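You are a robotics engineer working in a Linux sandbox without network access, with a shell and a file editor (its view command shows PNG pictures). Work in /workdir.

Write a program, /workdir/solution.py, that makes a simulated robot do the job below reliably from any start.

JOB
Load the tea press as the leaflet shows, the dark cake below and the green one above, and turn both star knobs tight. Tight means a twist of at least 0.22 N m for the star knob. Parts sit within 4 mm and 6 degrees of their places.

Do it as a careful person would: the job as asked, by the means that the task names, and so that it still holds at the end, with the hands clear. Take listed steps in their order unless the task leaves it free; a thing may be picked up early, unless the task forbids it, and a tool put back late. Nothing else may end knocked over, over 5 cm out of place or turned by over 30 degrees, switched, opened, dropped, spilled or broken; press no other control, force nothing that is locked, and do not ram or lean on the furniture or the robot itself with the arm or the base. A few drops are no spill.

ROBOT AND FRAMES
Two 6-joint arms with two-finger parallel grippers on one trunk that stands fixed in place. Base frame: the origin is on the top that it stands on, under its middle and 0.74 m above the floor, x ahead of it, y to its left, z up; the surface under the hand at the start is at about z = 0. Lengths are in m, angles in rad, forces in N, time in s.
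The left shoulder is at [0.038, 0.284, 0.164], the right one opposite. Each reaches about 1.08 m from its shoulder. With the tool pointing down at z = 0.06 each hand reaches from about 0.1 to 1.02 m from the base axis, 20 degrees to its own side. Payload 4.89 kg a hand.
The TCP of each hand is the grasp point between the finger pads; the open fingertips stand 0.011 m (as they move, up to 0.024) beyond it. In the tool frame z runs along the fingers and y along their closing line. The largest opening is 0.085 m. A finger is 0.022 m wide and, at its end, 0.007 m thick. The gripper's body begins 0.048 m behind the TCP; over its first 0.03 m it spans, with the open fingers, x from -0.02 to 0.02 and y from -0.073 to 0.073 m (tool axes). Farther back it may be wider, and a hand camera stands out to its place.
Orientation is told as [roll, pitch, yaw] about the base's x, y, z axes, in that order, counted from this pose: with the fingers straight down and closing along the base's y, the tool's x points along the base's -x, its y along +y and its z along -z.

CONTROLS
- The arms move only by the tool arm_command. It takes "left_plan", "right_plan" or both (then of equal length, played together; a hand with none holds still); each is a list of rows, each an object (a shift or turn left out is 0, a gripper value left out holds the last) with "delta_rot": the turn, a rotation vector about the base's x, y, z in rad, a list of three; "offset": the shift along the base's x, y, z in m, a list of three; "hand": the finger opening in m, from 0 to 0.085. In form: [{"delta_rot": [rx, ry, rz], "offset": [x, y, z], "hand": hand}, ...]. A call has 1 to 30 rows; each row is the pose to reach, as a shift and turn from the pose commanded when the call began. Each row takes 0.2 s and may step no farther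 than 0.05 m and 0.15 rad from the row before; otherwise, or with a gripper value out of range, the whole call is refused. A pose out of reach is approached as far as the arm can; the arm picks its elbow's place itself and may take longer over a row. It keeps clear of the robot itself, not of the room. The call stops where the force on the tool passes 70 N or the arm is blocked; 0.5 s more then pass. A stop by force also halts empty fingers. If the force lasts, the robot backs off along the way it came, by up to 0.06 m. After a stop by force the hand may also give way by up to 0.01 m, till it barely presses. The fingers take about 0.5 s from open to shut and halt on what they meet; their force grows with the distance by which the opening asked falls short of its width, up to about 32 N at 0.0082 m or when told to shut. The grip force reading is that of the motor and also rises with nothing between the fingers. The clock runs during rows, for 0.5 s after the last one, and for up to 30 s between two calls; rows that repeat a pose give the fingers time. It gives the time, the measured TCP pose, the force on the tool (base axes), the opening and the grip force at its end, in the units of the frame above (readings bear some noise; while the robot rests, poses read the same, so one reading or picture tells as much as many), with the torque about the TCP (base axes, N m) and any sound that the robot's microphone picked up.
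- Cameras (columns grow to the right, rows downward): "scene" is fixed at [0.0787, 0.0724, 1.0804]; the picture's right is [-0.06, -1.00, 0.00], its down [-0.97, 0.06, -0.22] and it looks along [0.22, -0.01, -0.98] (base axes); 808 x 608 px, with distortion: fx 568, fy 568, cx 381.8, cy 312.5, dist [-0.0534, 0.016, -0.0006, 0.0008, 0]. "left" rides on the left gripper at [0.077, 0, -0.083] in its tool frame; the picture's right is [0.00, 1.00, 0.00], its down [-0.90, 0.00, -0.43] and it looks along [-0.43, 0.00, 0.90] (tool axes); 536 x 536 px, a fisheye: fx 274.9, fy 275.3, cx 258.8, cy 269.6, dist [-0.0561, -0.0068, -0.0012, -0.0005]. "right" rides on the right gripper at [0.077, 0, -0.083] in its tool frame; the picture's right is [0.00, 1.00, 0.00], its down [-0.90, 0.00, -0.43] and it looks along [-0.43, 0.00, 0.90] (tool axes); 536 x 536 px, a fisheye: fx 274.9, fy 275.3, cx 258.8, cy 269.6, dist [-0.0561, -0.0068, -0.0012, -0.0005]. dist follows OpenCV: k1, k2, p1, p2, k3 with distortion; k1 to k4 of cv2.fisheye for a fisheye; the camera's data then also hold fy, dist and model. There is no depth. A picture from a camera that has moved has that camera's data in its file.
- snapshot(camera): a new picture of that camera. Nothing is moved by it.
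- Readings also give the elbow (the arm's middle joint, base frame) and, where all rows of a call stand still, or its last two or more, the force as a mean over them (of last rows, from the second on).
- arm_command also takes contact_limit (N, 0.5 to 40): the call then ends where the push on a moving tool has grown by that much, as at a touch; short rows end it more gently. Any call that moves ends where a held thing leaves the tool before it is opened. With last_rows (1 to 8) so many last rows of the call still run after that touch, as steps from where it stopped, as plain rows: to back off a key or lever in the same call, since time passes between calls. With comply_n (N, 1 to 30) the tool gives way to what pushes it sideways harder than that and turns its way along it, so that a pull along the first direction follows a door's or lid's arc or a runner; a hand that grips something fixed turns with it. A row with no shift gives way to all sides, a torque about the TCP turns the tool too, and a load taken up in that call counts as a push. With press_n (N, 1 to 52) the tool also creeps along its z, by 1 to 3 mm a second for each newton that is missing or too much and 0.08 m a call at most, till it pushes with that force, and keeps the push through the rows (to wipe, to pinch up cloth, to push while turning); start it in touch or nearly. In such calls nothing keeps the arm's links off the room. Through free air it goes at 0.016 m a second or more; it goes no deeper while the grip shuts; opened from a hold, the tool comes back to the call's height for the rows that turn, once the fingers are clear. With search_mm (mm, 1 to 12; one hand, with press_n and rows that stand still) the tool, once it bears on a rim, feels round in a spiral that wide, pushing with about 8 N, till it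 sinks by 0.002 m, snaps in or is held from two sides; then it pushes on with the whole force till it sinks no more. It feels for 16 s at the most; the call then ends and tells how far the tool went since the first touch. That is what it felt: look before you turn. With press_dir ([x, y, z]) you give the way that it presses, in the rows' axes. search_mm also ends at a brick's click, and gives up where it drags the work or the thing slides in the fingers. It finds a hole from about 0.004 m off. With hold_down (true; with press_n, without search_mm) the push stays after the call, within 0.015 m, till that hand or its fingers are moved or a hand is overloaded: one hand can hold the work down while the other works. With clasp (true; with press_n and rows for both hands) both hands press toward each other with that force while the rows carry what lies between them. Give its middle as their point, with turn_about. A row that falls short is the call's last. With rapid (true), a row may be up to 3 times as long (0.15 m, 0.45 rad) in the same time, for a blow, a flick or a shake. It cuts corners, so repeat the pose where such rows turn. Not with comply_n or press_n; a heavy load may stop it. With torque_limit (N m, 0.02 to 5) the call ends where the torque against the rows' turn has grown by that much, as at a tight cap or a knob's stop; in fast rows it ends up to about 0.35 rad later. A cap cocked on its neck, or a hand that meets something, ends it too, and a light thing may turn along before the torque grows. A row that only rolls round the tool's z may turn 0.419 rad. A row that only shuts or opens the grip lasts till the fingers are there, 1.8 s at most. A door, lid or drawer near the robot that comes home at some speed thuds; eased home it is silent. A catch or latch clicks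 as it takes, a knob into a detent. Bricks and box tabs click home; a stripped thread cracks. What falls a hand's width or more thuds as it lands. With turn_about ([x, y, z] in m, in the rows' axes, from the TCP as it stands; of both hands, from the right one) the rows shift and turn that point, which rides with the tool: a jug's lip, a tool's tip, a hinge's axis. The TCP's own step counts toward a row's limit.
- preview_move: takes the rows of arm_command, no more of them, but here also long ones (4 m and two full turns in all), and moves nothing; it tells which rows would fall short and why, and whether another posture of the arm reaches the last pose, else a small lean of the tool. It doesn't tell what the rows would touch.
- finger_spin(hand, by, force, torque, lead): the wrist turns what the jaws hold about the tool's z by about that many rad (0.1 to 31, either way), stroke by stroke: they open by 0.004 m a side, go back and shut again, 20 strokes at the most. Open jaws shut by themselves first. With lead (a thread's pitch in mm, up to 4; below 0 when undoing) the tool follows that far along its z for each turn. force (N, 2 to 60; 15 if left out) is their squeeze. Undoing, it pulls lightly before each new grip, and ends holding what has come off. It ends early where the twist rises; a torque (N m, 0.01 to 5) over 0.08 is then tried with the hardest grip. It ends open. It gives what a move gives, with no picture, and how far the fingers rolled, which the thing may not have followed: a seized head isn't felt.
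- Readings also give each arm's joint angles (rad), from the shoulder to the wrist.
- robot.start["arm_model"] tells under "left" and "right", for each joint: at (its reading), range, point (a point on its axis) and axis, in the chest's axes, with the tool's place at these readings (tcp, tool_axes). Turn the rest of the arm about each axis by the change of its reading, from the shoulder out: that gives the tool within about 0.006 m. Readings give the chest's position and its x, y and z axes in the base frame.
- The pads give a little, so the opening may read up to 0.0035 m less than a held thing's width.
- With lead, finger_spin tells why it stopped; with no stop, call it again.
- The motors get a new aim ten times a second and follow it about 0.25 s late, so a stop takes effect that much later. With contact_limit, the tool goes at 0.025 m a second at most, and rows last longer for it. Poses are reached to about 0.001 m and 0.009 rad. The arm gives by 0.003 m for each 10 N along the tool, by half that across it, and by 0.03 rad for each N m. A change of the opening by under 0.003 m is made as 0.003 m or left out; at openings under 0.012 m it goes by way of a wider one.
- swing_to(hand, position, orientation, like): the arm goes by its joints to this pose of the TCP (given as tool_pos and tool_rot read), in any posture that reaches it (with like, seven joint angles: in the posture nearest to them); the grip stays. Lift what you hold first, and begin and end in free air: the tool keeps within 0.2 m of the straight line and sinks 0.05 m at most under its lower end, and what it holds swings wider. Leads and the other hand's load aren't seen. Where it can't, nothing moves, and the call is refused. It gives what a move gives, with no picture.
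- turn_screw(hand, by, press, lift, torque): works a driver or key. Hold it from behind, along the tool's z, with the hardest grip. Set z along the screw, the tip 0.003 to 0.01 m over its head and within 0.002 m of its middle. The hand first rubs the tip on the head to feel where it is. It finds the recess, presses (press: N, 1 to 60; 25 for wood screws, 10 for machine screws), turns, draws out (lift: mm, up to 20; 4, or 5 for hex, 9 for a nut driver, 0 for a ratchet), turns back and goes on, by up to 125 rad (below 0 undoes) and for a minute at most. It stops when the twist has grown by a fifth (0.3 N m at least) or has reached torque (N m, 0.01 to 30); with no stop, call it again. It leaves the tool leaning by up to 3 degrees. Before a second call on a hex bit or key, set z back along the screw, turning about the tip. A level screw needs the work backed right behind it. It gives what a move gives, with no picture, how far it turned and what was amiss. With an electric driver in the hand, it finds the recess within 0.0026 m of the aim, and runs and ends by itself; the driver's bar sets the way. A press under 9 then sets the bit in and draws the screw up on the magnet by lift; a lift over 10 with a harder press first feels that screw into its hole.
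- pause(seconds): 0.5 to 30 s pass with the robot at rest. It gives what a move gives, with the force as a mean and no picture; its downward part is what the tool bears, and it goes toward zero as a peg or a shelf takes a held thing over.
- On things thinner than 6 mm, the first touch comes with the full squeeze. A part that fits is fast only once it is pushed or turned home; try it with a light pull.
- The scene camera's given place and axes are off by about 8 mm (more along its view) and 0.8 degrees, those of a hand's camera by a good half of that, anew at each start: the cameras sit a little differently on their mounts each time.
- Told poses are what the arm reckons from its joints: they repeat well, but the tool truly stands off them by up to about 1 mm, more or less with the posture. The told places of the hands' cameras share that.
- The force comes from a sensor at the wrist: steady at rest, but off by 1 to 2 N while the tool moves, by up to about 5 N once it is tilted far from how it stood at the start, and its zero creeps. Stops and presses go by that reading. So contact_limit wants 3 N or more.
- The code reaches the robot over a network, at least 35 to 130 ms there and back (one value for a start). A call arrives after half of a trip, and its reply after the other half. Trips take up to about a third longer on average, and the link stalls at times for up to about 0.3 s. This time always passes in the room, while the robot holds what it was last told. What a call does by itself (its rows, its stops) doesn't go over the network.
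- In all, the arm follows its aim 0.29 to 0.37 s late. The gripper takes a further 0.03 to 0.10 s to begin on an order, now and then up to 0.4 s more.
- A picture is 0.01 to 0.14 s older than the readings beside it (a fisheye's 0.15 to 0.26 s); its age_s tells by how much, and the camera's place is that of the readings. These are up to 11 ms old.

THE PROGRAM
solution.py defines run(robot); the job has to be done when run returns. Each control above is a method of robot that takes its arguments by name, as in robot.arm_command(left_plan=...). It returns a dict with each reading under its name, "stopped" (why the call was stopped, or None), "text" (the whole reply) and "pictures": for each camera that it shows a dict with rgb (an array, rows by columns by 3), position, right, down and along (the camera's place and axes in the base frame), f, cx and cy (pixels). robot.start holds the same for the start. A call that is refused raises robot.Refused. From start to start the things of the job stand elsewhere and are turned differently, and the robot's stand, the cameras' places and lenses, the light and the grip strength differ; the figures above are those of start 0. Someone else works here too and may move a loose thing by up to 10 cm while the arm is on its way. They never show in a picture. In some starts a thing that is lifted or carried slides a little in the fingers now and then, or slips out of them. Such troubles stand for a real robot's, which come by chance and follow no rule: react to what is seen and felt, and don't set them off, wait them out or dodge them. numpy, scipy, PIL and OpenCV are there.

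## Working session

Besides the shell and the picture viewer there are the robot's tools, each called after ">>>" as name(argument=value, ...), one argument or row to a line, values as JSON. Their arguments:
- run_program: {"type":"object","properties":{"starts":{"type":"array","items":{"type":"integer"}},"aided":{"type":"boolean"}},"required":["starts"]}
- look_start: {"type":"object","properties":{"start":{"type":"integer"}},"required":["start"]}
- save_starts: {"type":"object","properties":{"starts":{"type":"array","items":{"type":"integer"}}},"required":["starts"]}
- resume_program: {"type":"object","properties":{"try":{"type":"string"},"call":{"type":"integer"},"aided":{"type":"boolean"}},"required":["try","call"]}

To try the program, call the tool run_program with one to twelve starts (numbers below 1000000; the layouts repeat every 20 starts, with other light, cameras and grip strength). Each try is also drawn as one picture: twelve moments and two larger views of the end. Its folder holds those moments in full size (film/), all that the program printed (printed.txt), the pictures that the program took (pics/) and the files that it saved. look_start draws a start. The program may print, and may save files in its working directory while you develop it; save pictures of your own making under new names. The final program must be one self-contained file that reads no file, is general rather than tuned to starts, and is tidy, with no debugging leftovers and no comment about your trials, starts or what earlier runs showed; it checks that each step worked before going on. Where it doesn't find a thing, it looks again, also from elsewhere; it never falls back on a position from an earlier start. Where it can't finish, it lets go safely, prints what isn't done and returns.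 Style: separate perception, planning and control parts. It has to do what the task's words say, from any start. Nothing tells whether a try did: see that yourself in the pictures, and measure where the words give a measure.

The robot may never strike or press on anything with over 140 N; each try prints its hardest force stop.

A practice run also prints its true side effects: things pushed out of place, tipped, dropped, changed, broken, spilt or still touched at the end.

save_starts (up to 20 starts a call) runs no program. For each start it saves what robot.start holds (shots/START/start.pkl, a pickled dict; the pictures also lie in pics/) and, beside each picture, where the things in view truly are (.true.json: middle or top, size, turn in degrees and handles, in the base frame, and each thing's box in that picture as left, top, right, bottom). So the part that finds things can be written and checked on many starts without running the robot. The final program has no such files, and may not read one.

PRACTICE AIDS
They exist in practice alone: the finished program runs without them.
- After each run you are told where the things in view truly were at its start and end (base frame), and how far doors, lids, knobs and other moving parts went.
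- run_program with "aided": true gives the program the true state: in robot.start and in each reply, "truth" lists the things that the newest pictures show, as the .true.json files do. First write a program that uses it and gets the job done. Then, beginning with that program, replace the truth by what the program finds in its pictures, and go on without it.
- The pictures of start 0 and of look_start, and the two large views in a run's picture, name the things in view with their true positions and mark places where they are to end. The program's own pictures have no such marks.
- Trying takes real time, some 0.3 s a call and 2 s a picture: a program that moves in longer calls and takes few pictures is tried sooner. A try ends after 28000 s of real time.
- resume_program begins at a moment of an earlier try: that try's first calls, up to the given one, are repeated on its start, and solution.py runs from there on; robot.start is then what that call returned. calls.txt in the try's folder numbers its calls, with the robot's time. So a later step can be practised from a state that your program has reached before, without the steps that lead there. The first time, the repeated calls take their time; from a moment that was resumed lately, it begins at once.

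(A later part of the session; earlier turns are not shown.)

>>> run_program(
  starts=[37736,38757,39778,40799,41800,42821,43842,44863,45884,46905,47926,48947],
)

```text
start 37736: the program ran to its end; ended at 685 s after 466 calls; force stops 0; side effects: none; picture: runs/056_start37736/film.png
truly, at the start (base frame, m): mould ring middle [0.216, 0.297, 0.015], turned -93.0 degrees; dark tea cake middle [0.225, 0.154, 0.009], turned 18.0 degrees; plunger middle [0.481, 0.21, 0.012], turned -127.0 degrees; mould ring middle [0.411, -0.006, 0.015], turned 6.0 degrees; green tea cake middle [0.116, -0.083, 0.009], turned 18.0 degrees; plunger middle [0.319, 0.176, 0.012], turned 30.0 degrees; pressure cap middle [0.376, 0.329, 0.011], turned -40.0 degrees; yoke bar middle [0.207, -0.031, 0.009], turned -75.0 degrees; star knob middle [0.334, -0.191, 0.012], turned 8.0 degrees; star knob middle [0.293, -0.289, 0.012], turned 62.0 degrees; leaflet middle [0.609, -0.116, 0.133], turned -103.0 degrees
truly, at the end (base frame, m): mould ring middle [0.315, 0.0, 0.072], turned -93.0 degrees; dark tea cake middle [0.316, 0.0, 0.033], turned 11.0 degrees; mould ring middle [0.315, 0.001, 0.031], turned -39.0 degrees; green tea cake middle [0.316, 0.001, 0.073], turned 16.0 degrees; plunger middle [0.315, 0.0, 0.094], turned 30.0 degrees; pressure cap middle [0.316, -0.001, 0.111], turned -40.0 degrees; yoke bar middle [0.316, 0.0, 0.131], turned -90.0 degrees; star knob middle [0.315, -0.065, 0.152], turned -156.0 degrees; star knob middle [0.315, 0.065, 0.152], turned -80.0 degrees; leaflet middle [0.609, -0.116, 0.133], turned -103.0 degrees
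The press is loaded; its knobs stand twists of 0.36 and 0.41 N m.

start 38757: the program ran to its end; ended at 647 s after 429 calls; force stops 0; side effects: none; picture: runs/056_start38757/film.png
truly, at the start (base frame, m): mould ring middle [0.325, 0.265, 0.015], turned 13.0 degrees; dark tea cake middle [0.412, 0.361, 0.009], turned 143.0 degrees; plunger middle [0.174, 0.178, 0.012], turned -137.0 degrees; mould ring middle [0.274, -0.255, 0.015], turned 121.0 degrees; green tea cake middle [0.464, -0.282, 0.009], turned -36.0 degrees; plunger middle [0.458, -0.094, 0.012], turned -6.0 degrees; pressure cap middle [0.202, 0.039, 0.011], turned 157.0 degrees; yoke bar middle [0.464, 0.059, 0.009], turned -104.0 degrees; star knob middle [0.279, -0.053, 0.012], turned 41.0 degrees; star knob middle [0.455, -0.184, 0.012], turned 99.0 degrees; leaflet middle [0.66, 0.165, 0.133], turned -103.0 degrees
truly, at the end (base frame, m): mould ring middle [0.365, 0.049, 0.031], turned -2.0 degrees; plunger middle [0.366, 0.049, 0.094], turned -137.0 degrees; mould ring middle [0.365, 0.048, 0.072], turned 152.0 degrees; green tea cake middle [0.366, 0.049, 0.073], turned -66.0 degrees; plunger middle [0.365, 0.049, 0.053], turned -52.0 degrees; pressure cap middle [0.365, 0.048, 0.111], turned 157.0 degrees; yoke bar middle [0.365, 0.05, 0.131], turned -91.0 degrees; star knob middle [0.365, -0.015, 0.152], turned -76.0 degrees; star knob middle [0.365, 0.115, 0.152], turned -33.0 degrees; leaflet middle [0.66, 0.165, 0.133], turned -103.0 degrees
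The press is loaded; its knobs stand twists of 0.35 and 0.48 N m.

start 39778: the program ran to its end; ended at 673 s after 429 calls; force stops 1, the hardest at 70 N; side effects: none; picture: runs/056_start39778/film.png
truly, at the start (base frame, m): mould ring middle [0.414, 0.306, 0.015], turned 155.0 degrees; dark tea cake middle [0.253, 0.167, 0.009], turned 113.0 degrees; plunger middle [0.313, -0.213, 0.012], turned 107.0 degrees; mould ring middle [0.195, -0.133, 0.015], turned 127.0 degrees; green tea cake middle [0.324, -0.319, 0.009], turned 71.0 degrees; plunger middle [0.456, -0.218, 0.012], turned -90.0 degrees; pressure cap middle [0.489, 0.185, 0.011], turned 114.0 degrees; yoke bar middle [0.148, 0.032, 0.009], turned -116.0 degrees; star knob middle [0.477, -0.132, 0.012], turned 43.0 degrees; star knob middle [0.249, -0.397, 0.012], turned 99.0 degrees; leaflet middle [0.71, -0.079, 0.133], turned -91.0 degrees
truly, at the end (base frame, m): mould ring middle [0.364, -0.048, 0.072], turned 140.0 degrees; mould ring middle [0.365, -0.049, 0.031], turned 127.0 degrees; plunger middle [0.364, -0.048, 0.094], turned -91.0 degrees; pressure cap middle [0.364, -0.048, 0.111], turned 114.0 degrees; yoke bar middle [0.365, -0.05, 0.131], turned -90.0 degrees; star knob middle [0.365, -0.115, 0.152], turned 148.0 degrees; star knob middle [0.365, 0.015, 0.152], turned 5.0 degrees; leaflet middle [0.71, -0.079, 0.133], turned -91.0 degrees
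The press is loaded; its knobs stand twists of 0.44 and 0.44 N m.

start 40799: the program ran to its end; ended at 724 s after 452 calls; force stops 0; side effects: none; picture: runs/056_start40799/film.png
truly, at the start (base frame, m): mould ring middle [0.296, 0.09, 0.015], turned 32.0 degrees; dark tea cake middle [0.232, 0.305, 0.009], turned 130.0 degrees; plunger middle [0.407, 0.147, 0.012], turned 68.0 degrees; mould ring middle [0.471, -0.242, 0.015], turned -111.0 degrees; green tea cake middle [0.273, -0.266, 0.009], turned 110.0 degrees; plunger middle [0.468, -0.036, 0.012], turned 93.0 degrees; pressure cap middle [0.43, 0.252, 0.011], turned -122.0 degrees; yoke bar middle [0.21, -0.028, 0.009], turned -92.0 degrees; star knob middle [0.49, -0.362, 0.012], turned 102.0 degrees; star knob middle [0.391, -0.361, 0.012], turned 116.0 degrees; leaflet middle [0.678, 0.033, 0.133], turned -81.0 degrees
truly, at the end (base frame, m): mould ring middle [0.365, -0.051, 0.031], turned -3.0 degrees; plunger middle [0.366, -0.051, 0.094], turned 68.0 degrees; mould ring middle [0.366, -0.052, 0.072], turned -66.0 degrees; green tea cake middle [0.366, -0.051, 0.073], turned 64.0 degrees; plunger middle [0.366, -0.052, 0.053], turned 124.0 degrees; pressure cap middle [0.366, -0.051, 0.111], turned -124.0 degrees; yoke bar middle [0.365, -0.049, 0.131], turned -90.0 degrees; star knob middle [0.365, 0.015, 0.152], turned 8.0 degrees; star knob middle [0.365, -0.115, 0.152], turned 7.0 degrees; leaflet middle [0.678, 0.033, 0.133], turned -81.0 degrees
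The press is loaded; its knobs stand twists of 0.37 and 0.41 N m.

start 41800: the program ran to its end; ended at 851 s after 545 calls; force stops 0; side effects: none; picture: runs/056_start41800/film.png
truly, at the start (base frame, m): mould ring middle [0.432, 0.061, 0.015], turned -159.0 degrees; dark tea cake middle [0.286, 0.331, 0.009], turned 177.0 degrees; plunger middle [0.426, 0.32, 0.012], turned -98.0 degrees; mould ring middle [0.283, -0.139, 0.015], turned 74.0 degrees; green tea cake middle [0.38, -0.145, 0.009], turned 70.0 degrees; plunger middle [0.17, -0.243, 0.012], turned 97.0 degrees; pressure cap middle [0.181, 0.211, 0.011], turned -104.0 degrees; yoke bar middle [0.18, 0.057, 0.009], turned -87.0 degrees; star knob middle [0.334, -0.355, 0.012], turned 138.0 degrees; star knob middle [0.09, 0.037, 0.012], turned 130.0 degrees; leaflet middle [0.613, 0.154, 0.133], turned -83.0 degrees
truly, at the end (base frame, m): mould ring middle [0.316, 0.05, 0.031], turned -126.0 degrees; plunger middle [0.315, 0.05, 0.053], turned -128.0 degrees; mould ring middle [0.315, 0.05, 0.072], turned 89.0 degrees; plunger middle [0.315, 0.05, 0.094], turned 94.0 degrees; pressure cap middle [0.314, 0.051, 0.111], turned -99.0 degrees; yoke bar middle [0.315, 0.05, 0.131], turned -90.0 degrees; star knob middle [0.315, 0.115, 0.152], turned 70.0 degrees; star knob middle [0.315, -0.015, 0.152], turned 97.0 degrees; leaflet middle [0.613, 0.154, 0.133], turned -83.0 degrees
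Trying again because the mould ring slipped from the jaws.
Trying again because the plunger slipped from the jaws.
The press is loaded; its knobs stand twists of 0.41 and 0.42 N m.

start 42821: the program ran to its end; ended at 867 s after 541 calls; force stops 0; side effects: none; picture: runs/056_start42821/film.png
truly, at the start (base frame, m): mould ring middle [0.431, 0.21, 0.015], turned -99.0 degrees; plunger middle [0.347, 0.306, 0.012], turned 87.0 degrees; mould ring middle [0.215, -0.249, 0.015], turned 15.0 degrees; green tea cake middle [0.459, -0.092, 0.009], turned -128.0 degrees; plunger middle [0.433, 0.045, 0.012], turned 131.0 degrees; pressure cap middle [0.25, 0.35, 0.011], turned 157.0 degrees; yoke bar middle [0.166, 0.149, 0.009], turned -78.0 degrees; star knob middle [0.259, -0.123, 0.012], turned 36.0 degrees; star knob middle [0.333, -0.081, 0.012], turned -89.0 degrees; leaflet middle [0.649, 0.007, 0.133], turned -89.0 degrees
truly, at the end (base frame, m): mould ring middle [0.315, 0.101, 0.031], turned -99.0 degrees; plunger middle [0.315, 0.1, 0.094], turned 132.0 degrees; mould ring middle [0.315, 0.1, 0.072], turned 29.0 degrees; plunger middle [0.315, 0.1, 0.053], turned 116.0 degrees; pressure cap middle [0.316, 0.1, 0.111], turned 162.0 degrees; yoke bar middle [0.316, 0.1, 0.131], turned -90.0 degrees; star knob middle [0.315, 0.165, 0.152], turned -55.0 degrees; star knob middle [0.315, 0.035, 0.152], turned 102.0 degrees; leaflet middle [0.649, 0.007, 0.133], turned -89.0 degrees
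The press is loaded; its knobs stand twists of 0.55 and 0.41 N m.

start 43842: the program ran to its end; ended at 864 s after 520 calls; force stops 0; side effects: none; picture: runs/056_start43842/film.png
truly, at the start (base frame, m): mould ring middle [0.327, 0.232, 0.015], turned 33.0 degrees; dark tea cake middle [0.305, 0.374, 0.009], turned 40.0 degrees; plunger middle [0.343, 0.469, 0.012], turned -19.0 degrees; mould ring middle [0.475, 0.158, 0.015], turned -125.0 degrees; green tea cake middle [0.294, -0.161, 0.009], turned -54.0 degrees; plunger middle [0.402, -0.155, 0.012], turned 111.0 degrees; pressure cap middle [0.109, 0.236, 0.011], turned -6.0 degrees; yoke bar middle [0.113, 0.029, 0.009], turned -77.0 degrees; star knob middle [0.263, -0.376, 0.012], turned -105.0 degrees; star knob middle [0.474, 0.023, 0.012], turned -2.0 degrees; leaflet middle [0.654, 0.097, 0.133], turned -86.0 degrees
truly, at the end (base frame, m): mould ring middle [0.365, 0.051, 0.072], turned 18.0 degrees; plunger middle [0.364, 0.051, 0.094], turned -20.0 degrees; mould ring middle [0.366, 0.051, 0.031], turned -154.0 degrees; plunger middle [0.366, 0.051, 0.053], turned 141.0 degrees; pressure cap middle [0.365, 0.051, 0.111], turned -1.0 degrees; yoke bar middle [0.366, 0.05, 0.131], turned -90.0 degrees; star knob middle [0.365, 0.115, 0.152], turned 152.0 degrees; star knob middle [0.365, -0.015, 0.152], turned -45.0 degrees; leaflet middle [0.654, 0.097, 0.133], turned -86.0 degrees
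Trying again because the plunger slipped from the jaws.
The press is loaded; its knobs stand twists of 0.40 and 0.35 N m.

start 44863: the program ran to its end; ended at 915 s after 566 calls; force stops 0; side effects: none; picture: runs/056_start44863/film.png
truly, at the start (base frame, m): mould ring middle [0.256, 0.08, 0.015], turned -53.0 degrees; dark tea cake middle [0.041, -0.1, 0.009], turned -99.0 degrees; plunger middle [0.343, 0.194, 0.012], turned -140.0 degrees; mould ring middle [0.064, -0.193, 0.015], turned -87.0 degrees; green tea cake middle [0.152, -0.174, 0.009], turned -150.0 degrees; plunger middle [0.274, -0.124, 0.012], turned 150.0 degrees; pressure cap middle [0.176, 0.196, 0.011], turned 15.0 degrees; yoke bar middle [0.028, 0.149, 0.009], turned 59.0 degrees; star knob middle [0.333, -0.365, 0.012], turned -170.0 degrees; star knob middle [0.241, -0.336, 0.012], turned -125.0 degrees; leaflet middle [0.457, -0.092, 0.133], turned -95.0 degrees
truly, at the end (base frame, m): mould ring middle [0.165, -0.001, 0.031], turned -99.0 degrees; plunger middle [0.165, -0.002, 0.094], turned -169.0 degrees; mould ring middle [0.165, -0.002, 0.072], turned -92.0 degrees; plunger middle [0.165, -0.002, 0.053], turned 180.0 degrees; pressure cap middle [0.165, -0.001, 0.111], turned -27.0 degrees; yoke bar middle [0.164, 0.0, 0.131], turned 90.0 degrees; star knob middle [0.165, 0.065, 0.152], turned 61.0 degrees; star knob middle [0.165, -0.065, 0.152], turned 120.0 degrees; leaflet middle [0.457, -0.092, 0.133], turned -95.0 degrees
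Trying again because the pressure cap turned in the jaws.
The press is loaded; its knobs stand twists of 0.55 and 0.44 N m.

start 45884: the program ran to its end; ended at 695 s after 457 calls; force stops 1, the hardest at 70 N; side effects: none; picture: runs/056_start45884/film.png
truly, at the start (base frame, m): mould ring middle [0.193, 0.361, 0.015], turned -171.0 degrees; dark tea cake middle [0.035, 0.209, 0.009], turned -29.0 degrees; plunger middle [0.426, 0.233, 0.012], turned 127.0 degrees; mould ring middle [0.199, -0.076, 0.015], turned 136.0 degrees; green tea cake middle [0.374, -0.186, 0.009], turned -91.0 degrees; plunger middle [0.363, -0.113, 0.012], turned 79.0 degrees; pressure cap middle [0.292, 0.332, 0.011], turned 109.0 degrees; yoke bar middle [0.163, 0.093, 0.009], turned 65.0 degrees; star knob middle [0.379, -0.368, 0.012], turned -137.0 degrees; star knob middle [0.259, -0.285, 0.012], turned 38.0 degrees; leaflet middle [0.615, 0.125, 0.133], turned -100.0 degrees
truly, at the end (base frame, m): mould ring middle [0.314, 0.052, 0.072], turned 172.0 degrees; plunger middle [0.314, 0.051, 0.094], turned 126.0 degrees; mould ring middle [0.315, 0.051, 0.031], turned 136.0 degrees; plunger middle [0.314, 0.051, 0.053], turned 48.0 degrees; pressure cap middle [0.314, 0.051, 0.111], turned 110.0 degrees; yoke bar middle [0.315, 0.05, 0.131], turned 90.0 degrees; star knob middle [0.315, 0.115, 0.152], turned 98.0 degrees; star knob middle [0.315, -0.015, 0.152], turned -78.0 degrees; leaflet middle [0.615, 0.125, 0.133], turned -100.0 degrees
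The press is loaded; its knobs stand twists of 0.35 and 0.45 N m.

start 46905: the program ran to its end; ended at 796 s after 516 calls; force stops 0; side effects: none; picture: runs/056_start46905/film.png
truly, at the start (base frame, m): mould ring middle [0.199, 0.231, 0.015], turned 38.0 degrees; dark tea cake middle [0.397, 0.398, 0.009], turned -83.0 degrees; plunger middle [0.069, 0.166, 0.012], turned 94.0 degrees; mould ring middle [0.362, -0.127, 0.015], turned 74.0 degrees; green tea cake middle [0.422, -0.03, 0.009], turned 85.0 degrees; plunger middle [0.156, -0.053, 0.012], turned -4.0 degrees; pressure cap middle [0.27, 0.439, 0.011], turned 28.0 degrees; yoke bar middle [0.415, 0.253, 0.009], turned 131.0 degrees; star knob middle [0.171, 0.039, 0.012], turned 29.0 degrees; star knob middle [0.443, -0.301, 0.012], turned -158.0 degrees; leaflet middle [0.603, 0.053, 0.133], turned -90.0 degrees
truly, at the end (base frame, m): mould ring middle [0.316, 0.1, 0.031], turned 67.0 degrees; plunger middle [0.315, 0.101, 0.094], turned 69.0 degrees; mould ring middle [0.315, 0.101, 0.072], turned 73.0 degrees; plunger middle [0.316, 0.101, 0.053], turned 10.0 degrees; pressure cap middle [0.315, 0.101, 0.111], turned 39.0 degrees; yoke bar middle [0.316, 0.101, 0.131], turned 90.0 degrees; star knob middle [0.315, 0.035, 0.152], turned -138.0 degrees; star knob middle [0.315, 0.165, 0.152], turned 97.0 degrees; leaflet middle [0.603, 0.053, 0.133], turned -90.0 degrees
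The press is loaded; its knobs stand twists of 0.36 and 0.48 N m.

start 47926: the program ran to its end; ended at 755 s after 507 calls; force stops 0; side effects: none; picture: runs/056_start47926/film.png
truly, at the start (base frame, m): mould ring middle [0.365, 0.259, 0.015], turned -6.0 degrees; dark tea cake middle [0.569, 0.279, 0.009], turned 176.0 degrees; plunger middle [0.486, 0.049, 0.012], turned 135.0 degrees; mould ring middle [0.211, 0.06, 0.015], turned 178.0 degrees; green tea cake middle [0.29, -0.238, 0.009], turned -70.0 degrees; plunger middle [0.298, -0.13, 0.012], turned -41.0 degrees; pressure cap middle [0.277, 0.258, 0.011], turned -85.0 degrees; yoke bar middle [0.477, 0.16, 0.009], turned -9.0 degrees; star knob middle [0.299, -0.356, 0.012], turned 118.0 degrees; star knob middle [0.468, -0.223, 0.012], turned 54.0 degrees; leaflet middle [0.698, 0.006, 0.133], turned -90.0 degrees
truly, at the end (base frame, m): mould ring middle [0.366, 0.05, 0.072], turned -39.0 degrees; plunger middle [0.366, 0.05, 0.053], turned 135.0 degrees; mould ring middle [0.366, 0.05, 0.031], turned 163.0 degrees; plunger middle [0.365, 0.049, 0.094], turned -26.0 degrees; pressure cap middle [0.366, 0.049, 0.111], turned -85.0 degrees; yoke bar middle [0.365, 0.05, 0.131], turned -90.0 degrees; star knob middle [0.365, 0.115, 0.152], turned 2.0 degrees; star knob middle [0.365, -0.015, 0.152], turned -40.0 degrees; leaflet middle [0.698, 0.006, 0.133], turned -90.0 degrees
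The press is loaded; its knobs stand twists of 0.59 and 0.45 N m.

start 48947: the program ran to its end; ended at 689 s after 445 calls; force stops 0; side effects: none; picture: runs/056_start48947/film.png
truly, at the start (base frame, m): mould ring middle [0.151, 0.081, 0.015], turned 161.0 degrees; dark tea cake middle [0.507, 0.269, 0.009], turned -31.0 degrees; plunger middle [0.358, 0.147, 0.012], turned -29.0 degrees; mould ring middle [0.405, -0.445, 0.015], turned -154.0 degrees; green tea cake middle [0.24, -0.216, 0.009], turned -127.0 degrees; plunger middle [0.501, -0.05, 0.012], turned 172.0 degrees; pressure cap middle [0.184, 0.273, 0.011], turned -21.0 degrees; yoke bar middle [0.234, -0.07, 0.009], turned -99.0 degrees; star knob middle [0.515, 0.027, 0.012], turned -62.0 degrees; star knob middle [0.323, -0.279, 0.012], turned -84.0 degrees; leaflet middle [0.71, 0.062, 0.133], turned -89.0 degrees
truly, at the end (base frame, m): mould ring middle [0.365, -0.05, 0.031], turned 146.0 degrees; plunger middle [0.365, -0.05, 0.094], turned -29.0 degrees; mould ring middle [0.365, -0.05, 0.072], turned -170.0 degrees; plunger middle [0.365, -0.05, 0.053], turned 172.0 degrees; pressure cap middle [0.366, -0.05, 0.111], turned -21.0 degrees; yoke bar middle [0.364, -0.049, 0.131], turned -90.0 degrees; star knob middle [0.365, -0.115, 0.152], turned 131.0 degrees; star knob middle [0.365, 0.015, 0.152], turned 171.0 degrees
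The press is loaded; its knobs stand twists of 0.57 and 0.58 N m.
```

```bash
cd /workdir; for r in 39778 45884; do echo == $r; awk 'NR>70{d=$2-p; if($4=="snapshot") printf "\n%s:S ",$1; else if($4=="preview_move") printf "P "; else printf "%.1f ", d} {p=$2}' runs/056_start$r/calls.txt | head -48; done
```

```text
== 39778
4.4 
72:S P 4.1 
75:S 2.1 1.4 1.3 2.3 1.1 1.8 
82:S 1.0 3.2 
85:S 1.4 1.7 1.1 1.6 1.3 
91:S P 2.7 
94:S 2.1 2.3 1.1 1.1 
99:S 1.0 3.6 
102:S 1.5 1.3 1.3 1.6 1.5 1.5 1.3 
110:S P 2.3 
113:S 2.0 1.3 1.3 2.4 1.1 1.8 
120:S 1.0 3.6 
123:S 1.4 1.3 1.4 1.7 1.2 1.5 1.3 
131:S P 3.3 
134:S 2.0 1.3 1.4 2.3 1.1 1.8 
141:S 1.0 4.4 
144:S 1.4 1.3 1.3 1.6 1.1 1.3 1.3 
152:S P 3.1 
155:S 2.0 1.3 2.4 1.1 1.1 
161:S 1.0 3.8 
164:S 1.5 1.3 1.3 1.8 1.2 1.3 1.3 
172:S P 3.5 
175:S 2.1 1.3 2.3 1.1 1.8 
181:S 0.9 3.2 
184:S 1.4 1.7 1.2 1.3 1.3 
190:S P 2.8 
193:S 2.0 1.4 1.3 2.3 1.1 1.8 
200:S 0.9 3.4 
203:S 1.4 1.3 1.4 1.5 1.9 1.4 1.3 
211:S P 2.7 
214:S 2.2 1.3 1.3 2.4 1.1 1.1 
221:S 1.0 3.1 
224:S 1.4 1.3 1.3 2.9 1.1 1.1 1.3 
232:S P 3.0 
235:S 2.1 1.3 2.4 1.1 1.8 
241:S 1.1 2.7 
244:S 1.4 1.3 1.3 1.2 2.9 2.1 1.4 0.9 1.6 3.3 1.3 1.3 1.4 0.9 1.8 3.5 1.1 3.7 1.2 1.3 1.3 1.1 1.1 3.6 1.5 3.5 1.2 1.3 1.3 1.1 1.8 3.5 1.2 3.5 1.1 1.4 1.1 1.8 3.5 1.5 3.6 1.1 1.3 1.3 1.2 1.8 3.6 1.5 2.5 1.2 1.3 1.3 1.1 1.8 1.5 1.2 6.5 5.6 P P 6.3 6.4 6.6 2.7 
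309:S 2.1 1.3 1.3 2.3 1.2 1.8 
316:S 1.0 6.4 1.9 
320:S 1.4 1.3 1.3 1.4 2.9 2.1 1.3 1.0 1.1 3.3 1.3 1.3 1.4 1.1 1.8 3.5 1.1 3.5 1.2 1.2 1.7 3.6 1.1 3.5 1.1 1.3 1.4 1.1 1.8 3.5 1.1 3.6 1.1 1.3 1.1 1.8 3.9 1.6 2.3 1.1 1.4 1.1 1.8 1.1 1.5 1.0 1.1 1.1 1.6 1.5 1.1 1.1 1.1 1.5 1.6 0.9 1.5 1.1 1.4 1.5 0.9 5.2 1.3 1.3 1.3 1.2 1.5 3.5 1.5 3.1 1.2 1.3 1.3 1.1 1.8 2.8 1.5 1.1 5.6 1.5 1.1 1.8 2.3 1.1 1.5 1.4 1.3 1.1 1.8 0.9 0.9 1.0 0.9 0.9 0.9 0.9 1.2 1.1 1.5 1.5 1.4 1.3 1.1 1.8 0.9 1.1 1.2 P 1.6 == 45884
4.3 
72:S P 3.9 
75:S 2.2 1.3 1.3 2.3 1.1 1.7 
82:S 1.0 3.1 
85:S 1.4 1.3 1.3 1.7 1.1 1.5 1.2 
93:S P 3.3 
96:S 2.0 2.3 1.1 1.1 
101:S 1.1 4.1 
104:S 1.4 1.5 1.1 1.5 1.3 
110:S P 2.7 
113:S 2.0 1.3 1.3 2.3 1.1 1.7 
120:S 1.0 3.3 
123:S 1.4 1.3 1.3 1.6 1.1 1.5 1.3 
131:S P P P P P P P P P P 3.7 
143:S 1.9 1.3 2.3 1.1 1.8 0.9 P 3.1 2.4 1.1 1.1 P 3.1 
157:S P 4.3 
160:S P 4.3 
163:S P 1.7 
166:S 2.0 1.3 1.3 2.3 1.1 1.7 
173:S 0.9 4.0 
176:S 1.4 1.5 1.1 1.3 1.4 
182:S P 2.7 
185:S 2.0 1.3 1.3 2.3 1.1 1.1 
192:S 1.0 3.3 
195:S 1.4 1.3 1.3 1.8 1.1 1.3 1.3 
203:S P 2.5 
206:S 2.1 2.3 1.5 1.8 
211:S 1.0 3.1 
214:S 1.4 1.5 1.1 1.3 1.3 
220:S P 2.9 
223:S 2.1 2.3 1.1 1.7 
228:S 1.0 3.5 
231:S 1.3 1.3 1.3 1.5 1.5 1.4 1.3 
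239:S P 2.3 
242:S 2.1 1.2 1.3 2.3 1.1 1.3 
249:S 1.0 2.7 
252:S 1.3 1.3 1.3 2.5 1.4 1.0 1.3 
260:S 6.7 6.3 0.9 P 6.3 6.3 5.7 
268:S 2.1 1.3 1.2 2.3 1.1 1.8 
275:S 1.0 6.3 
278:S 1.4 1.3 1.5 1.3 2.9 2.1 1.3 0.9 1.1 3.4 1.3 1.3 1.1 1.1 3.6 1.1 3.5 1.1 1.1 1.8 3.5 1.1 3.5 1.1 1.3 1.2 1.2 1.7 3.5 1.1 3.5 1.1 1.3 1.3 1.1 1.7 3.5 1.3 2.5 1.1 1.3 1.3 1.1 1.8 1.4 1.1 P 3.5 
327:S 2.0 1.3 1.3 2.3 1.1 1.9 
334:S 1.0 6.3 0.9 
338:S 1.3 1.3 1.3 1.4 2.9 2.2 1.3 0.9 1.5 3.3 1.3 1.3 1.3 1.1 1.8 3.5 1.1 3.5 1.1 1.3 1.3 1.1 1.7 3.5 1.1 3.5 1.1 1.1 1.8 3.5 1.1 3.4 1.1 1.4 1.2 1.1 1.8 3.5 1.1 2.7 1.1 1.3 1.3 1.1 1.7 1.9 1.6 1.0 2.1 1.1 1.6 1.5 1.1 1.1 1.1 1.4 1.5 0.9 1.3 1.2 1.5 1.5 0.9 5.3 1.5 1.3 1.3 1.1 1.7 3.5 1.1 2.7 1.1 1.3 1.3 1.1 1.8 1.8 1.6 1.1 6.1 1.3 1.3 1.3 1.1 1.1 3.5 1.1 3.2 1.1 1.3 1.3 1.3 1.1 2.4 1.1 1.5 1.3 1.4 1.3 1.1 1.0 1.0 0.8 0.9 0.9 1.1 1.1 1.5 1.5 1.3 1.3 1.1 1.8 0.9 1.1 1.1 P 1.5 
```

```bash
cd /workdir && cmp solution.py dev/final_v4.py && echo same && wc -l solution.py && python -m py_compile solution.py && grep -nE "open\(|pickle|imwrite|np\.save|truth|\.json|start ?[0-9]" solution.py; ls
```

```text
same
2058 solution.py
__pycache__
dev
mk.sh
pics
runs
shots
solution.py
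src
start0
```

>>> run_program(
  starts=[49968,50989,51010,52031,53052,54073,55094,56115],
  aided=false,
)

```text
start 49968: the program ran to its end; ended at 919 s after 570 calls; force stops 0; side effects: none; picture: runs/057_start49968/film.png
truly, at the start (base frame, m): mould ring middle [0.162, 0.136, 0.015], turned 116.0 degrees; dark tea cake middle [0.362, 0.117, 0.009], turned 68.0 degrees; plunger middle [0.47, -0.22, 0.012], turned 40.0 degrees; mould ring middle [0.22, -0.041, 0.015], turned 40.0 degrees; green tea cake middle [0.327, -0.299, 0.009], turned -24.0 degrees; plunger middle [0.187, -0.141, 0.012], turned 49.0 degrees; pressure cap middle [0.273, 0.243, 0.011], turned 151.0 degrees; yoke bar middle [0.475, 0.011, 0.009], turned 109.0 degrees; star knob middle [0.182, -0.275, 0.012], turned 42.0 degrees; star knob middle [0.486, -0.364, 0.012], turned 14.0 degrees; leaflet middle [0.658, -0.139, 0.133], turned -94.0 degrees
truly, at the end (base frame, m): mould ring middle [0.365, -0.051, 0.072], turned 116.0 degrees; plunger middle [0.364, -0.051, 0.053], turned 74.0 degrees; mould ring middle [0.365, -0.051, 0.031], turned 40.0 degrees; plunger middle [0.366, -0.051, 0.094], turned 49.0 degrees; pressure cap middle [0.365, -0.052, 0.111], turned 151.0 degrees; yoke bar middle [0.366, -0.051, 0.131], turned 90.0 degrees; star knob middle [0.365, -0.115, 0.152], turned 150.0 degrees; star knob middle [0.365, 0.015, 0.152], turned -113.0 degrees; leaflet middle [0.658, -0.139, 0.133], turned -94.0 degrees
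Trying again because the star knob slipped from the jaws.
The press is loaded; its knobs stand twists of 0.35 and 0.35 N m.

start 50989: the program ran to its end; ended at 769 s after 467 calls; force stops 0; side effects: none; picture: runs/057_start50989/film.png
truly, at the start (base frame, m): mould ring middle [0.328, 0.218, 0.015], turned -5.0 degrees; dark tea cake middle [0.375, 0.459, 0.009], turned 106.0 degrees; plunger middle [0.133, 0.146, 0.012], turned 172.0 degrees; mould ring middle [0.5, -0.052, 0.015], turned -34.0 degrees; green tea cake middle [0.338, -0.293, 0.009], turned 66.0 degrees; plunger middle [0.375, -0.177, 0.012], turned 173.0 degrees; pressure cap middle [0.229, 0.327, 0.011], turned -139.0 degrees; yoke bar middle [0.245, -0.073, 0.009], turned 81.0 degrees; star knob middle [0.404, 0.193, 0.012], turned -13.0 degrees; star knob middle [0.497, -0.206, 0.012], turned 8.0 degrees; leaflet middle [0.678, 0.062, 0.133], turned -97.0 degrees
truly, at the end (base frame, m): mould ring middle [0.365, 0.049, 0.072], turned -5.0 degrees; plunger middle [0.364, 0.049, 0.094], turned 171.0 degrees; mould ring middle [0.365, 0.049, 0.031], turned -19.0 degrees; plunger middle [0.365, 0.049, 0.053], turned 173.0 degrees; pressure cap middle [0.365, 0.05, 0.111], turned -135.0 degrees; yoke bar middle [0.365, 0.05, 0.131], turned 90.0 degrees; star knob middle [0.365, -0.015, 0.152], turned -57.0 degrees; star knob middle [0.365, 0.115, 0.152], turned -99.0 degrees; leaflet middle [0.678, 0.062, 0.133], turned -97.0 degrees
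The press is loaded; its knobs stand twists of 0.50 and 0.50 N m.

start 51010: the program ran to its end; ended at 712 s after 432 calls; force stops 0; side effects: none; picture: runs/057_start51010/film.png
truly, at the start (base frame, m): mould ring middle [0.41, 0.332, 0.015], turned 151.0 degrees; dark tea cake middle [0.116, 0.129, 0.009], turned -147.0 degrees; plunger middle [0.297, 0.328, 0.012], turned 170.0 degrees; mould ring middle [0.114, -0.121, 0.015], turned 15.0 degrees; green tea cake middle [0.402, -0.227, 0.009], turned -67.0 degrees; plunger middle [0.413, -0.135, 0.012], turned 107.0 degrees; pressure cap middle [0.486, 0.024, 0.011], turned 85.0 degrees; yoke bar middle [0.31, -0.16, 0.009], turned 74.0 degrees; star knob middle [0.396, -0.364, 0.012], turned -102.0 degrees; star knob middle [0.151, -0.031, 0.012], turned -21.0 degrees; leaflet middle [0.656, -0.069, 0.133], turned -88.0 degrees
truly, at the end (base frame, m): mould ring middle [0.365, 0.051, 0.031], turned 137.0 degrees; plunger middle [0.366, 0.05, 0.094], turned 170.0 degrees; mould ring middle [0.365, 0.05, 0.072], turned 5.0 degrees; plunger middle [0.365, 0.051, 0.053], turned 107.0 degrees; pressure cap middle [0.366, 0.049, 0.111], turned 86.0 degrees; yoke bar middle [0.366, 0.05, 0.131], turned 90.0 degrees; star knob middle [0.365, 0.115, 0.152], turned -162.0 degrees; star knob middle [0.365, -0.015, 0.152], turned 160.0 degrees; leaflet middle [0.656, -0.069, 0.133], turned -88.0 degrees
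The press is loaded; its knobs stand twists of 0.35 and 0.50 N m.

start 52031: the program ran to its end; ended at 783 s after 502 calls; force stops 0; side effects: none; picture: runs/057_start52031/film.png
truly, at the start (base frame, m): mould ring middle [0.513, -0.078, 0.015], turned -1.0 degrees; dark tea cake middle [0.378, 0.274, 0.009], turned 52.0 degrees; plunger middle [0.391, 0.143, 0.012], turned 10.0 degrees; mould ring middle [0.479, -0.417, 0.015], turned 70.0 degrees; green tea cake middle [0.225, -0.362, 0.009], turned 55.0 degrees; plunger middle [0.209, -0.073, 0.012], turned 59.0 degrees; pressure cap middle [0.506, 0.299, 0.011], turned -43.0 degrees; yoke bar middle [0.247, 0.144, 0.009], turned -114.0 degrees; star knob middle [0.26, -0.176, 0.012], turned -118.0 degrees; star knob middle [0.395, -0.256, 0.012], turned 4.0 degrees; leaflet middle [0.707, -0.07, 0.133], turned -89.0 degrees
truly, at the end (base frame, m): mould ring middle [0.365, -0.05, 0.031], turned -3.0 degrees; plunger middle [0.364, -0.051, 0.094], turned -20.0 degrees; mould ring middle [0.364, -0.051, 0.072], turned 93.0 degrees; plunger middle [0.365, -0.05, 0.053], turned 59.0 degrees; pressure cap middle [0.364, -0.05, 0.111], turned -88.0 degrees; yoke bar middle [0.365, -0.051, 0.131], turned -90.0 degrees; star knob middle [0.365, -0.115, 0.152], turned 149.0 degrees; star knob middle [0.365, 0.015, 0.152], turned -148.0 degrees; leaflet middle [0.707, -0.07, 0.133], turned -89.0 degrees
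Trying again because the mould ring slipped from the jaws.
Trying again because the yoke bar slipped from the jaws.
The press is loaded; its knobs stand twists of 0.36 and 0.47 N m.

start 53052: the program ran to its end; ended at 696 s after 461 calls; force stops 0; side effects: none; picture: runs/057_start53052/film.png
truly, at the start (base frame, m): mould ring middle [0.42, 0.13, 0.015], turned 168.0 degrees; dark tea cake middle [0.408, 0.345, 0.009], turned -46.0 degrees; plunger middle [0.098, 0.111, 0.012], turned -23.0 degrees; mould ring middle [0.248, -0.361, 0.015], turned 123.0 degrees; green tea cake middle [0.438, 0.03, 0.009], turned -102.0 degrees; plunger middle [0.344, -0.303, 0.012], turned 84.0 degrees; pressure cap middle [0.282, 0.221, 0.011], turned -51.0 degrees; yoke bar middle [0.15, -0.058, 0.009], turned 127.0 degrees; star knob middle [0.354, -0.211, 0.012], turned 48.0 degrees; star knob middle [0.442, -0.409, 0.012], turned -169.0 degrees; leaflet middle [0.633, -0.109, 0.133], turned -83.0 degrees
truly, at the end (base frame, m): mould ring middle [0.316, 0.0, 0.031], turned 153.0 degrees; mould ring middle [0.314, 0.001, 0.072], turned 153.0 degrees; plunger middle [0.315, 0.0, 0.094], turned 84.0 degrees; pressure cap middle [0.314, 0.0, 0.111], turned -81.0 degrees; yoke bar middle [0.316, 0.0, 0.131], turned 90.0 degrees; star knob middle [0.315, -0.065, 0.152], turned -74.0 degrees; star knob middle [0.315, 0.065, 0.152], turned 109.0 degrees; leaflet middle [0.633, -0.109, 0.133], turned -83.0 degrees
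The press is loaded; its knobs stand twists of 0.39 and 0.41 N m.

start 54073: the program ran to its end; ended at 826 s after 521 calls; force stops 0; side effects: none; picture: runs/057_start54073/film.png
truly, at the start (base frame, m): mould ring middle [0.356, 0.005, 0.015], turned -143.0 degrees; dark tea cake middle [0.28, 0.362, 0.009], turned 145.0 degrees; plunger middle [0.285, 0.271, 0.012], turned 52.0 degrees; mould ring middle [0.286, -0.116, 0.015], turned -30.0 degrees; green tea cake middle [0.388, -0.245, 0.009], turned 154.0 degrees; plunger middle [0.232, -0.351, 0.012], turned -147.0 degrees; pressure cap middle [0.184, 0.374, 0.011], turned -22.0 degrees; yoke bar middle [0.115, -0.113, 0.009], turned -90.0 degrees; star knob middle [0.11, 0.039, 0.012], turned 61.0 degrees; star knob middle [0.195, -0.209, 0.012], turned -106.0 degrees; leaflet middle [0.553, -0.033, 0.133], turned -96.0 degrees
truly, at the end (base frame, m): mould ring middle [0.266, 0.05, 0.031], turned 172.0 degrees; plunger middle [0.265, 0.051, 0.053], turned 36.0 degrees; mould ring middle [0.264, 0.051, 0.072], turned -30.0 degrees; plunger middle [0.264, 0.051, 0.094], turned -152.0 degrees; pressure cap middle [0.264, 0.051, 0.111], turned -72.0 degrees; yoke bar middle [0.266, 0.05, 0.131], turned -90.0 degrees; star knob middle [0.265, -0.015, 0.152], turned -133.0 degrees; star knob middle [0.265, 0.115, 0.152], turned 161.0 degrees; leaflet middle [0.553, -0.033, 0.133], turned -96.0 degrees
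The press is loaded; its knobs stand twists of 0.35 and 0.56 N m.

start 55094: the program ran to its end; ended at 1068 s after 685 calls; force stops 0; side effects: none; picture: runs/057_start55094/film.png
truly, at the start (base frame, m): mould ring middle [0.151, 0.245, 0.015], turned 65.0 degrees; dark tea cake middle [0.48, 0.236, 0.009], turned 75.0 degrees; plunger middle [0.473, 0.441, 0.012], turned -155.0 degrees; mould ring middle [0.222, -0.021, 0.015], turned 137.0 degrees; green tea cake middle [0.374, -0.161, 0.009], turned -75.0 degrees; plunger middle [0.516, 0.01, 0.012], turned -27.0 degrees; pressure cap middle [0.339, 0.297, 0.011], turned -34.0 degrees; yoke bar middle [0.189, 0.089, 0.009], turned -24.0 degrees; star knob middle [0.345, -0.352, 0.012], turned 73.0 degrees; star knob middle [0.14, -0.059, 0.012], turned 6.0 degrees; leaflet middle [0.709, 0.113, 0.133], turned -90.0 degrees
truly, at the end (base frame, m): mould ring middle [0.365, 0.049, 0.072], turned 53.0 degrees; plunger middle [0.365, 0.05, 0.094], turned -129.0 degrees; mould ring middle [0.365, 0.049, 0.031], turned 137.0 degrees; plunger middle [0.365, 0.049, 0.053], turned -12.0 degrees; pressure cap middle [0.365, 0.05, 0.111], turned -8.0 degrees; yoke bar middle [0.365, 0.05, 0.131], turned -90.0 degrees; star knob middle [0.365, 0.115, 0.152], turned 117.0 degrees; star knob middle [0.365, -0.015, 0.152], turned -106.0 degrees; leaflet middle [0.709, 0.113, 0.133], turned -90.0 degrees
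Trying again because the dark tea cake slipped from the jaws.
Trying again because the green tea cake turned in the jaws.
Trying again because the pressure cap slipped from the jaws.
Trying again because the star knob slipped from the jaws.
The press is loaded; its knobs stand twists of 0.37 and 0.38 N m.

start 56115: the program ran to its end; ended at 796 s after 511 calls; force stops 0; side effects: none; picture: runs/057_start56115/film.png
truly, at the start (base frame, m): mould ring middle [0.125, 0.121, 0.015], turned -19.0 degrees; dark tea cake middle [0.099, 0.034, 0.009], turned 101.0 degrees; plunger middle [0.376, -0.115, 0.012], turned 6.0 degrees; mould ring middle [0.22, -0.314, 0.015], turned -106.0 degrees; green tea cake middle [0.317, -0.264, 0.009], turned 56.0 degrees; plunger middle [0.285, -0.153, 0.012], turned 61.0 degrees; pressure cap middle [0.511, 0.277, 0.011], turned -72.0 degrees; yoke bar middle [0.392, 0.093, 0.009], turned 120.0 degrees; star knob middle [0.148, -0.077, 0.012], turned -158.0 degrees; star knob middle [0.319, -0.441, 0.012], turned -86.0 degrees; leaflet middle [0.587, -0.093, 0.133], turned -86.0 degrees
truly, at the end (base frame, m): mould ring middle [0.265, -0.001, 0.031], turned 6.0 degrees; mould ring middle [0.265, -0.002, 0.072], turned -91.0 degrees; pressure cap middle [0.264, -0.002, 0.111], turned -118.0 degrees; yoke bar middle [0.265, 0.001, 0.131], turned 89.0 degrees; star knob middle [0.265, -0.065, 0.152], turned 24.0 degrees; star knob middle [0.265, 0.065, 0.152], turned 48.0 degrees; leaflet middle [0.587, -0.093, 0.133], turned -86.0 degrees
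The press is loaded; its knobs stand twists of 0.67 and 0.37 N m.
```

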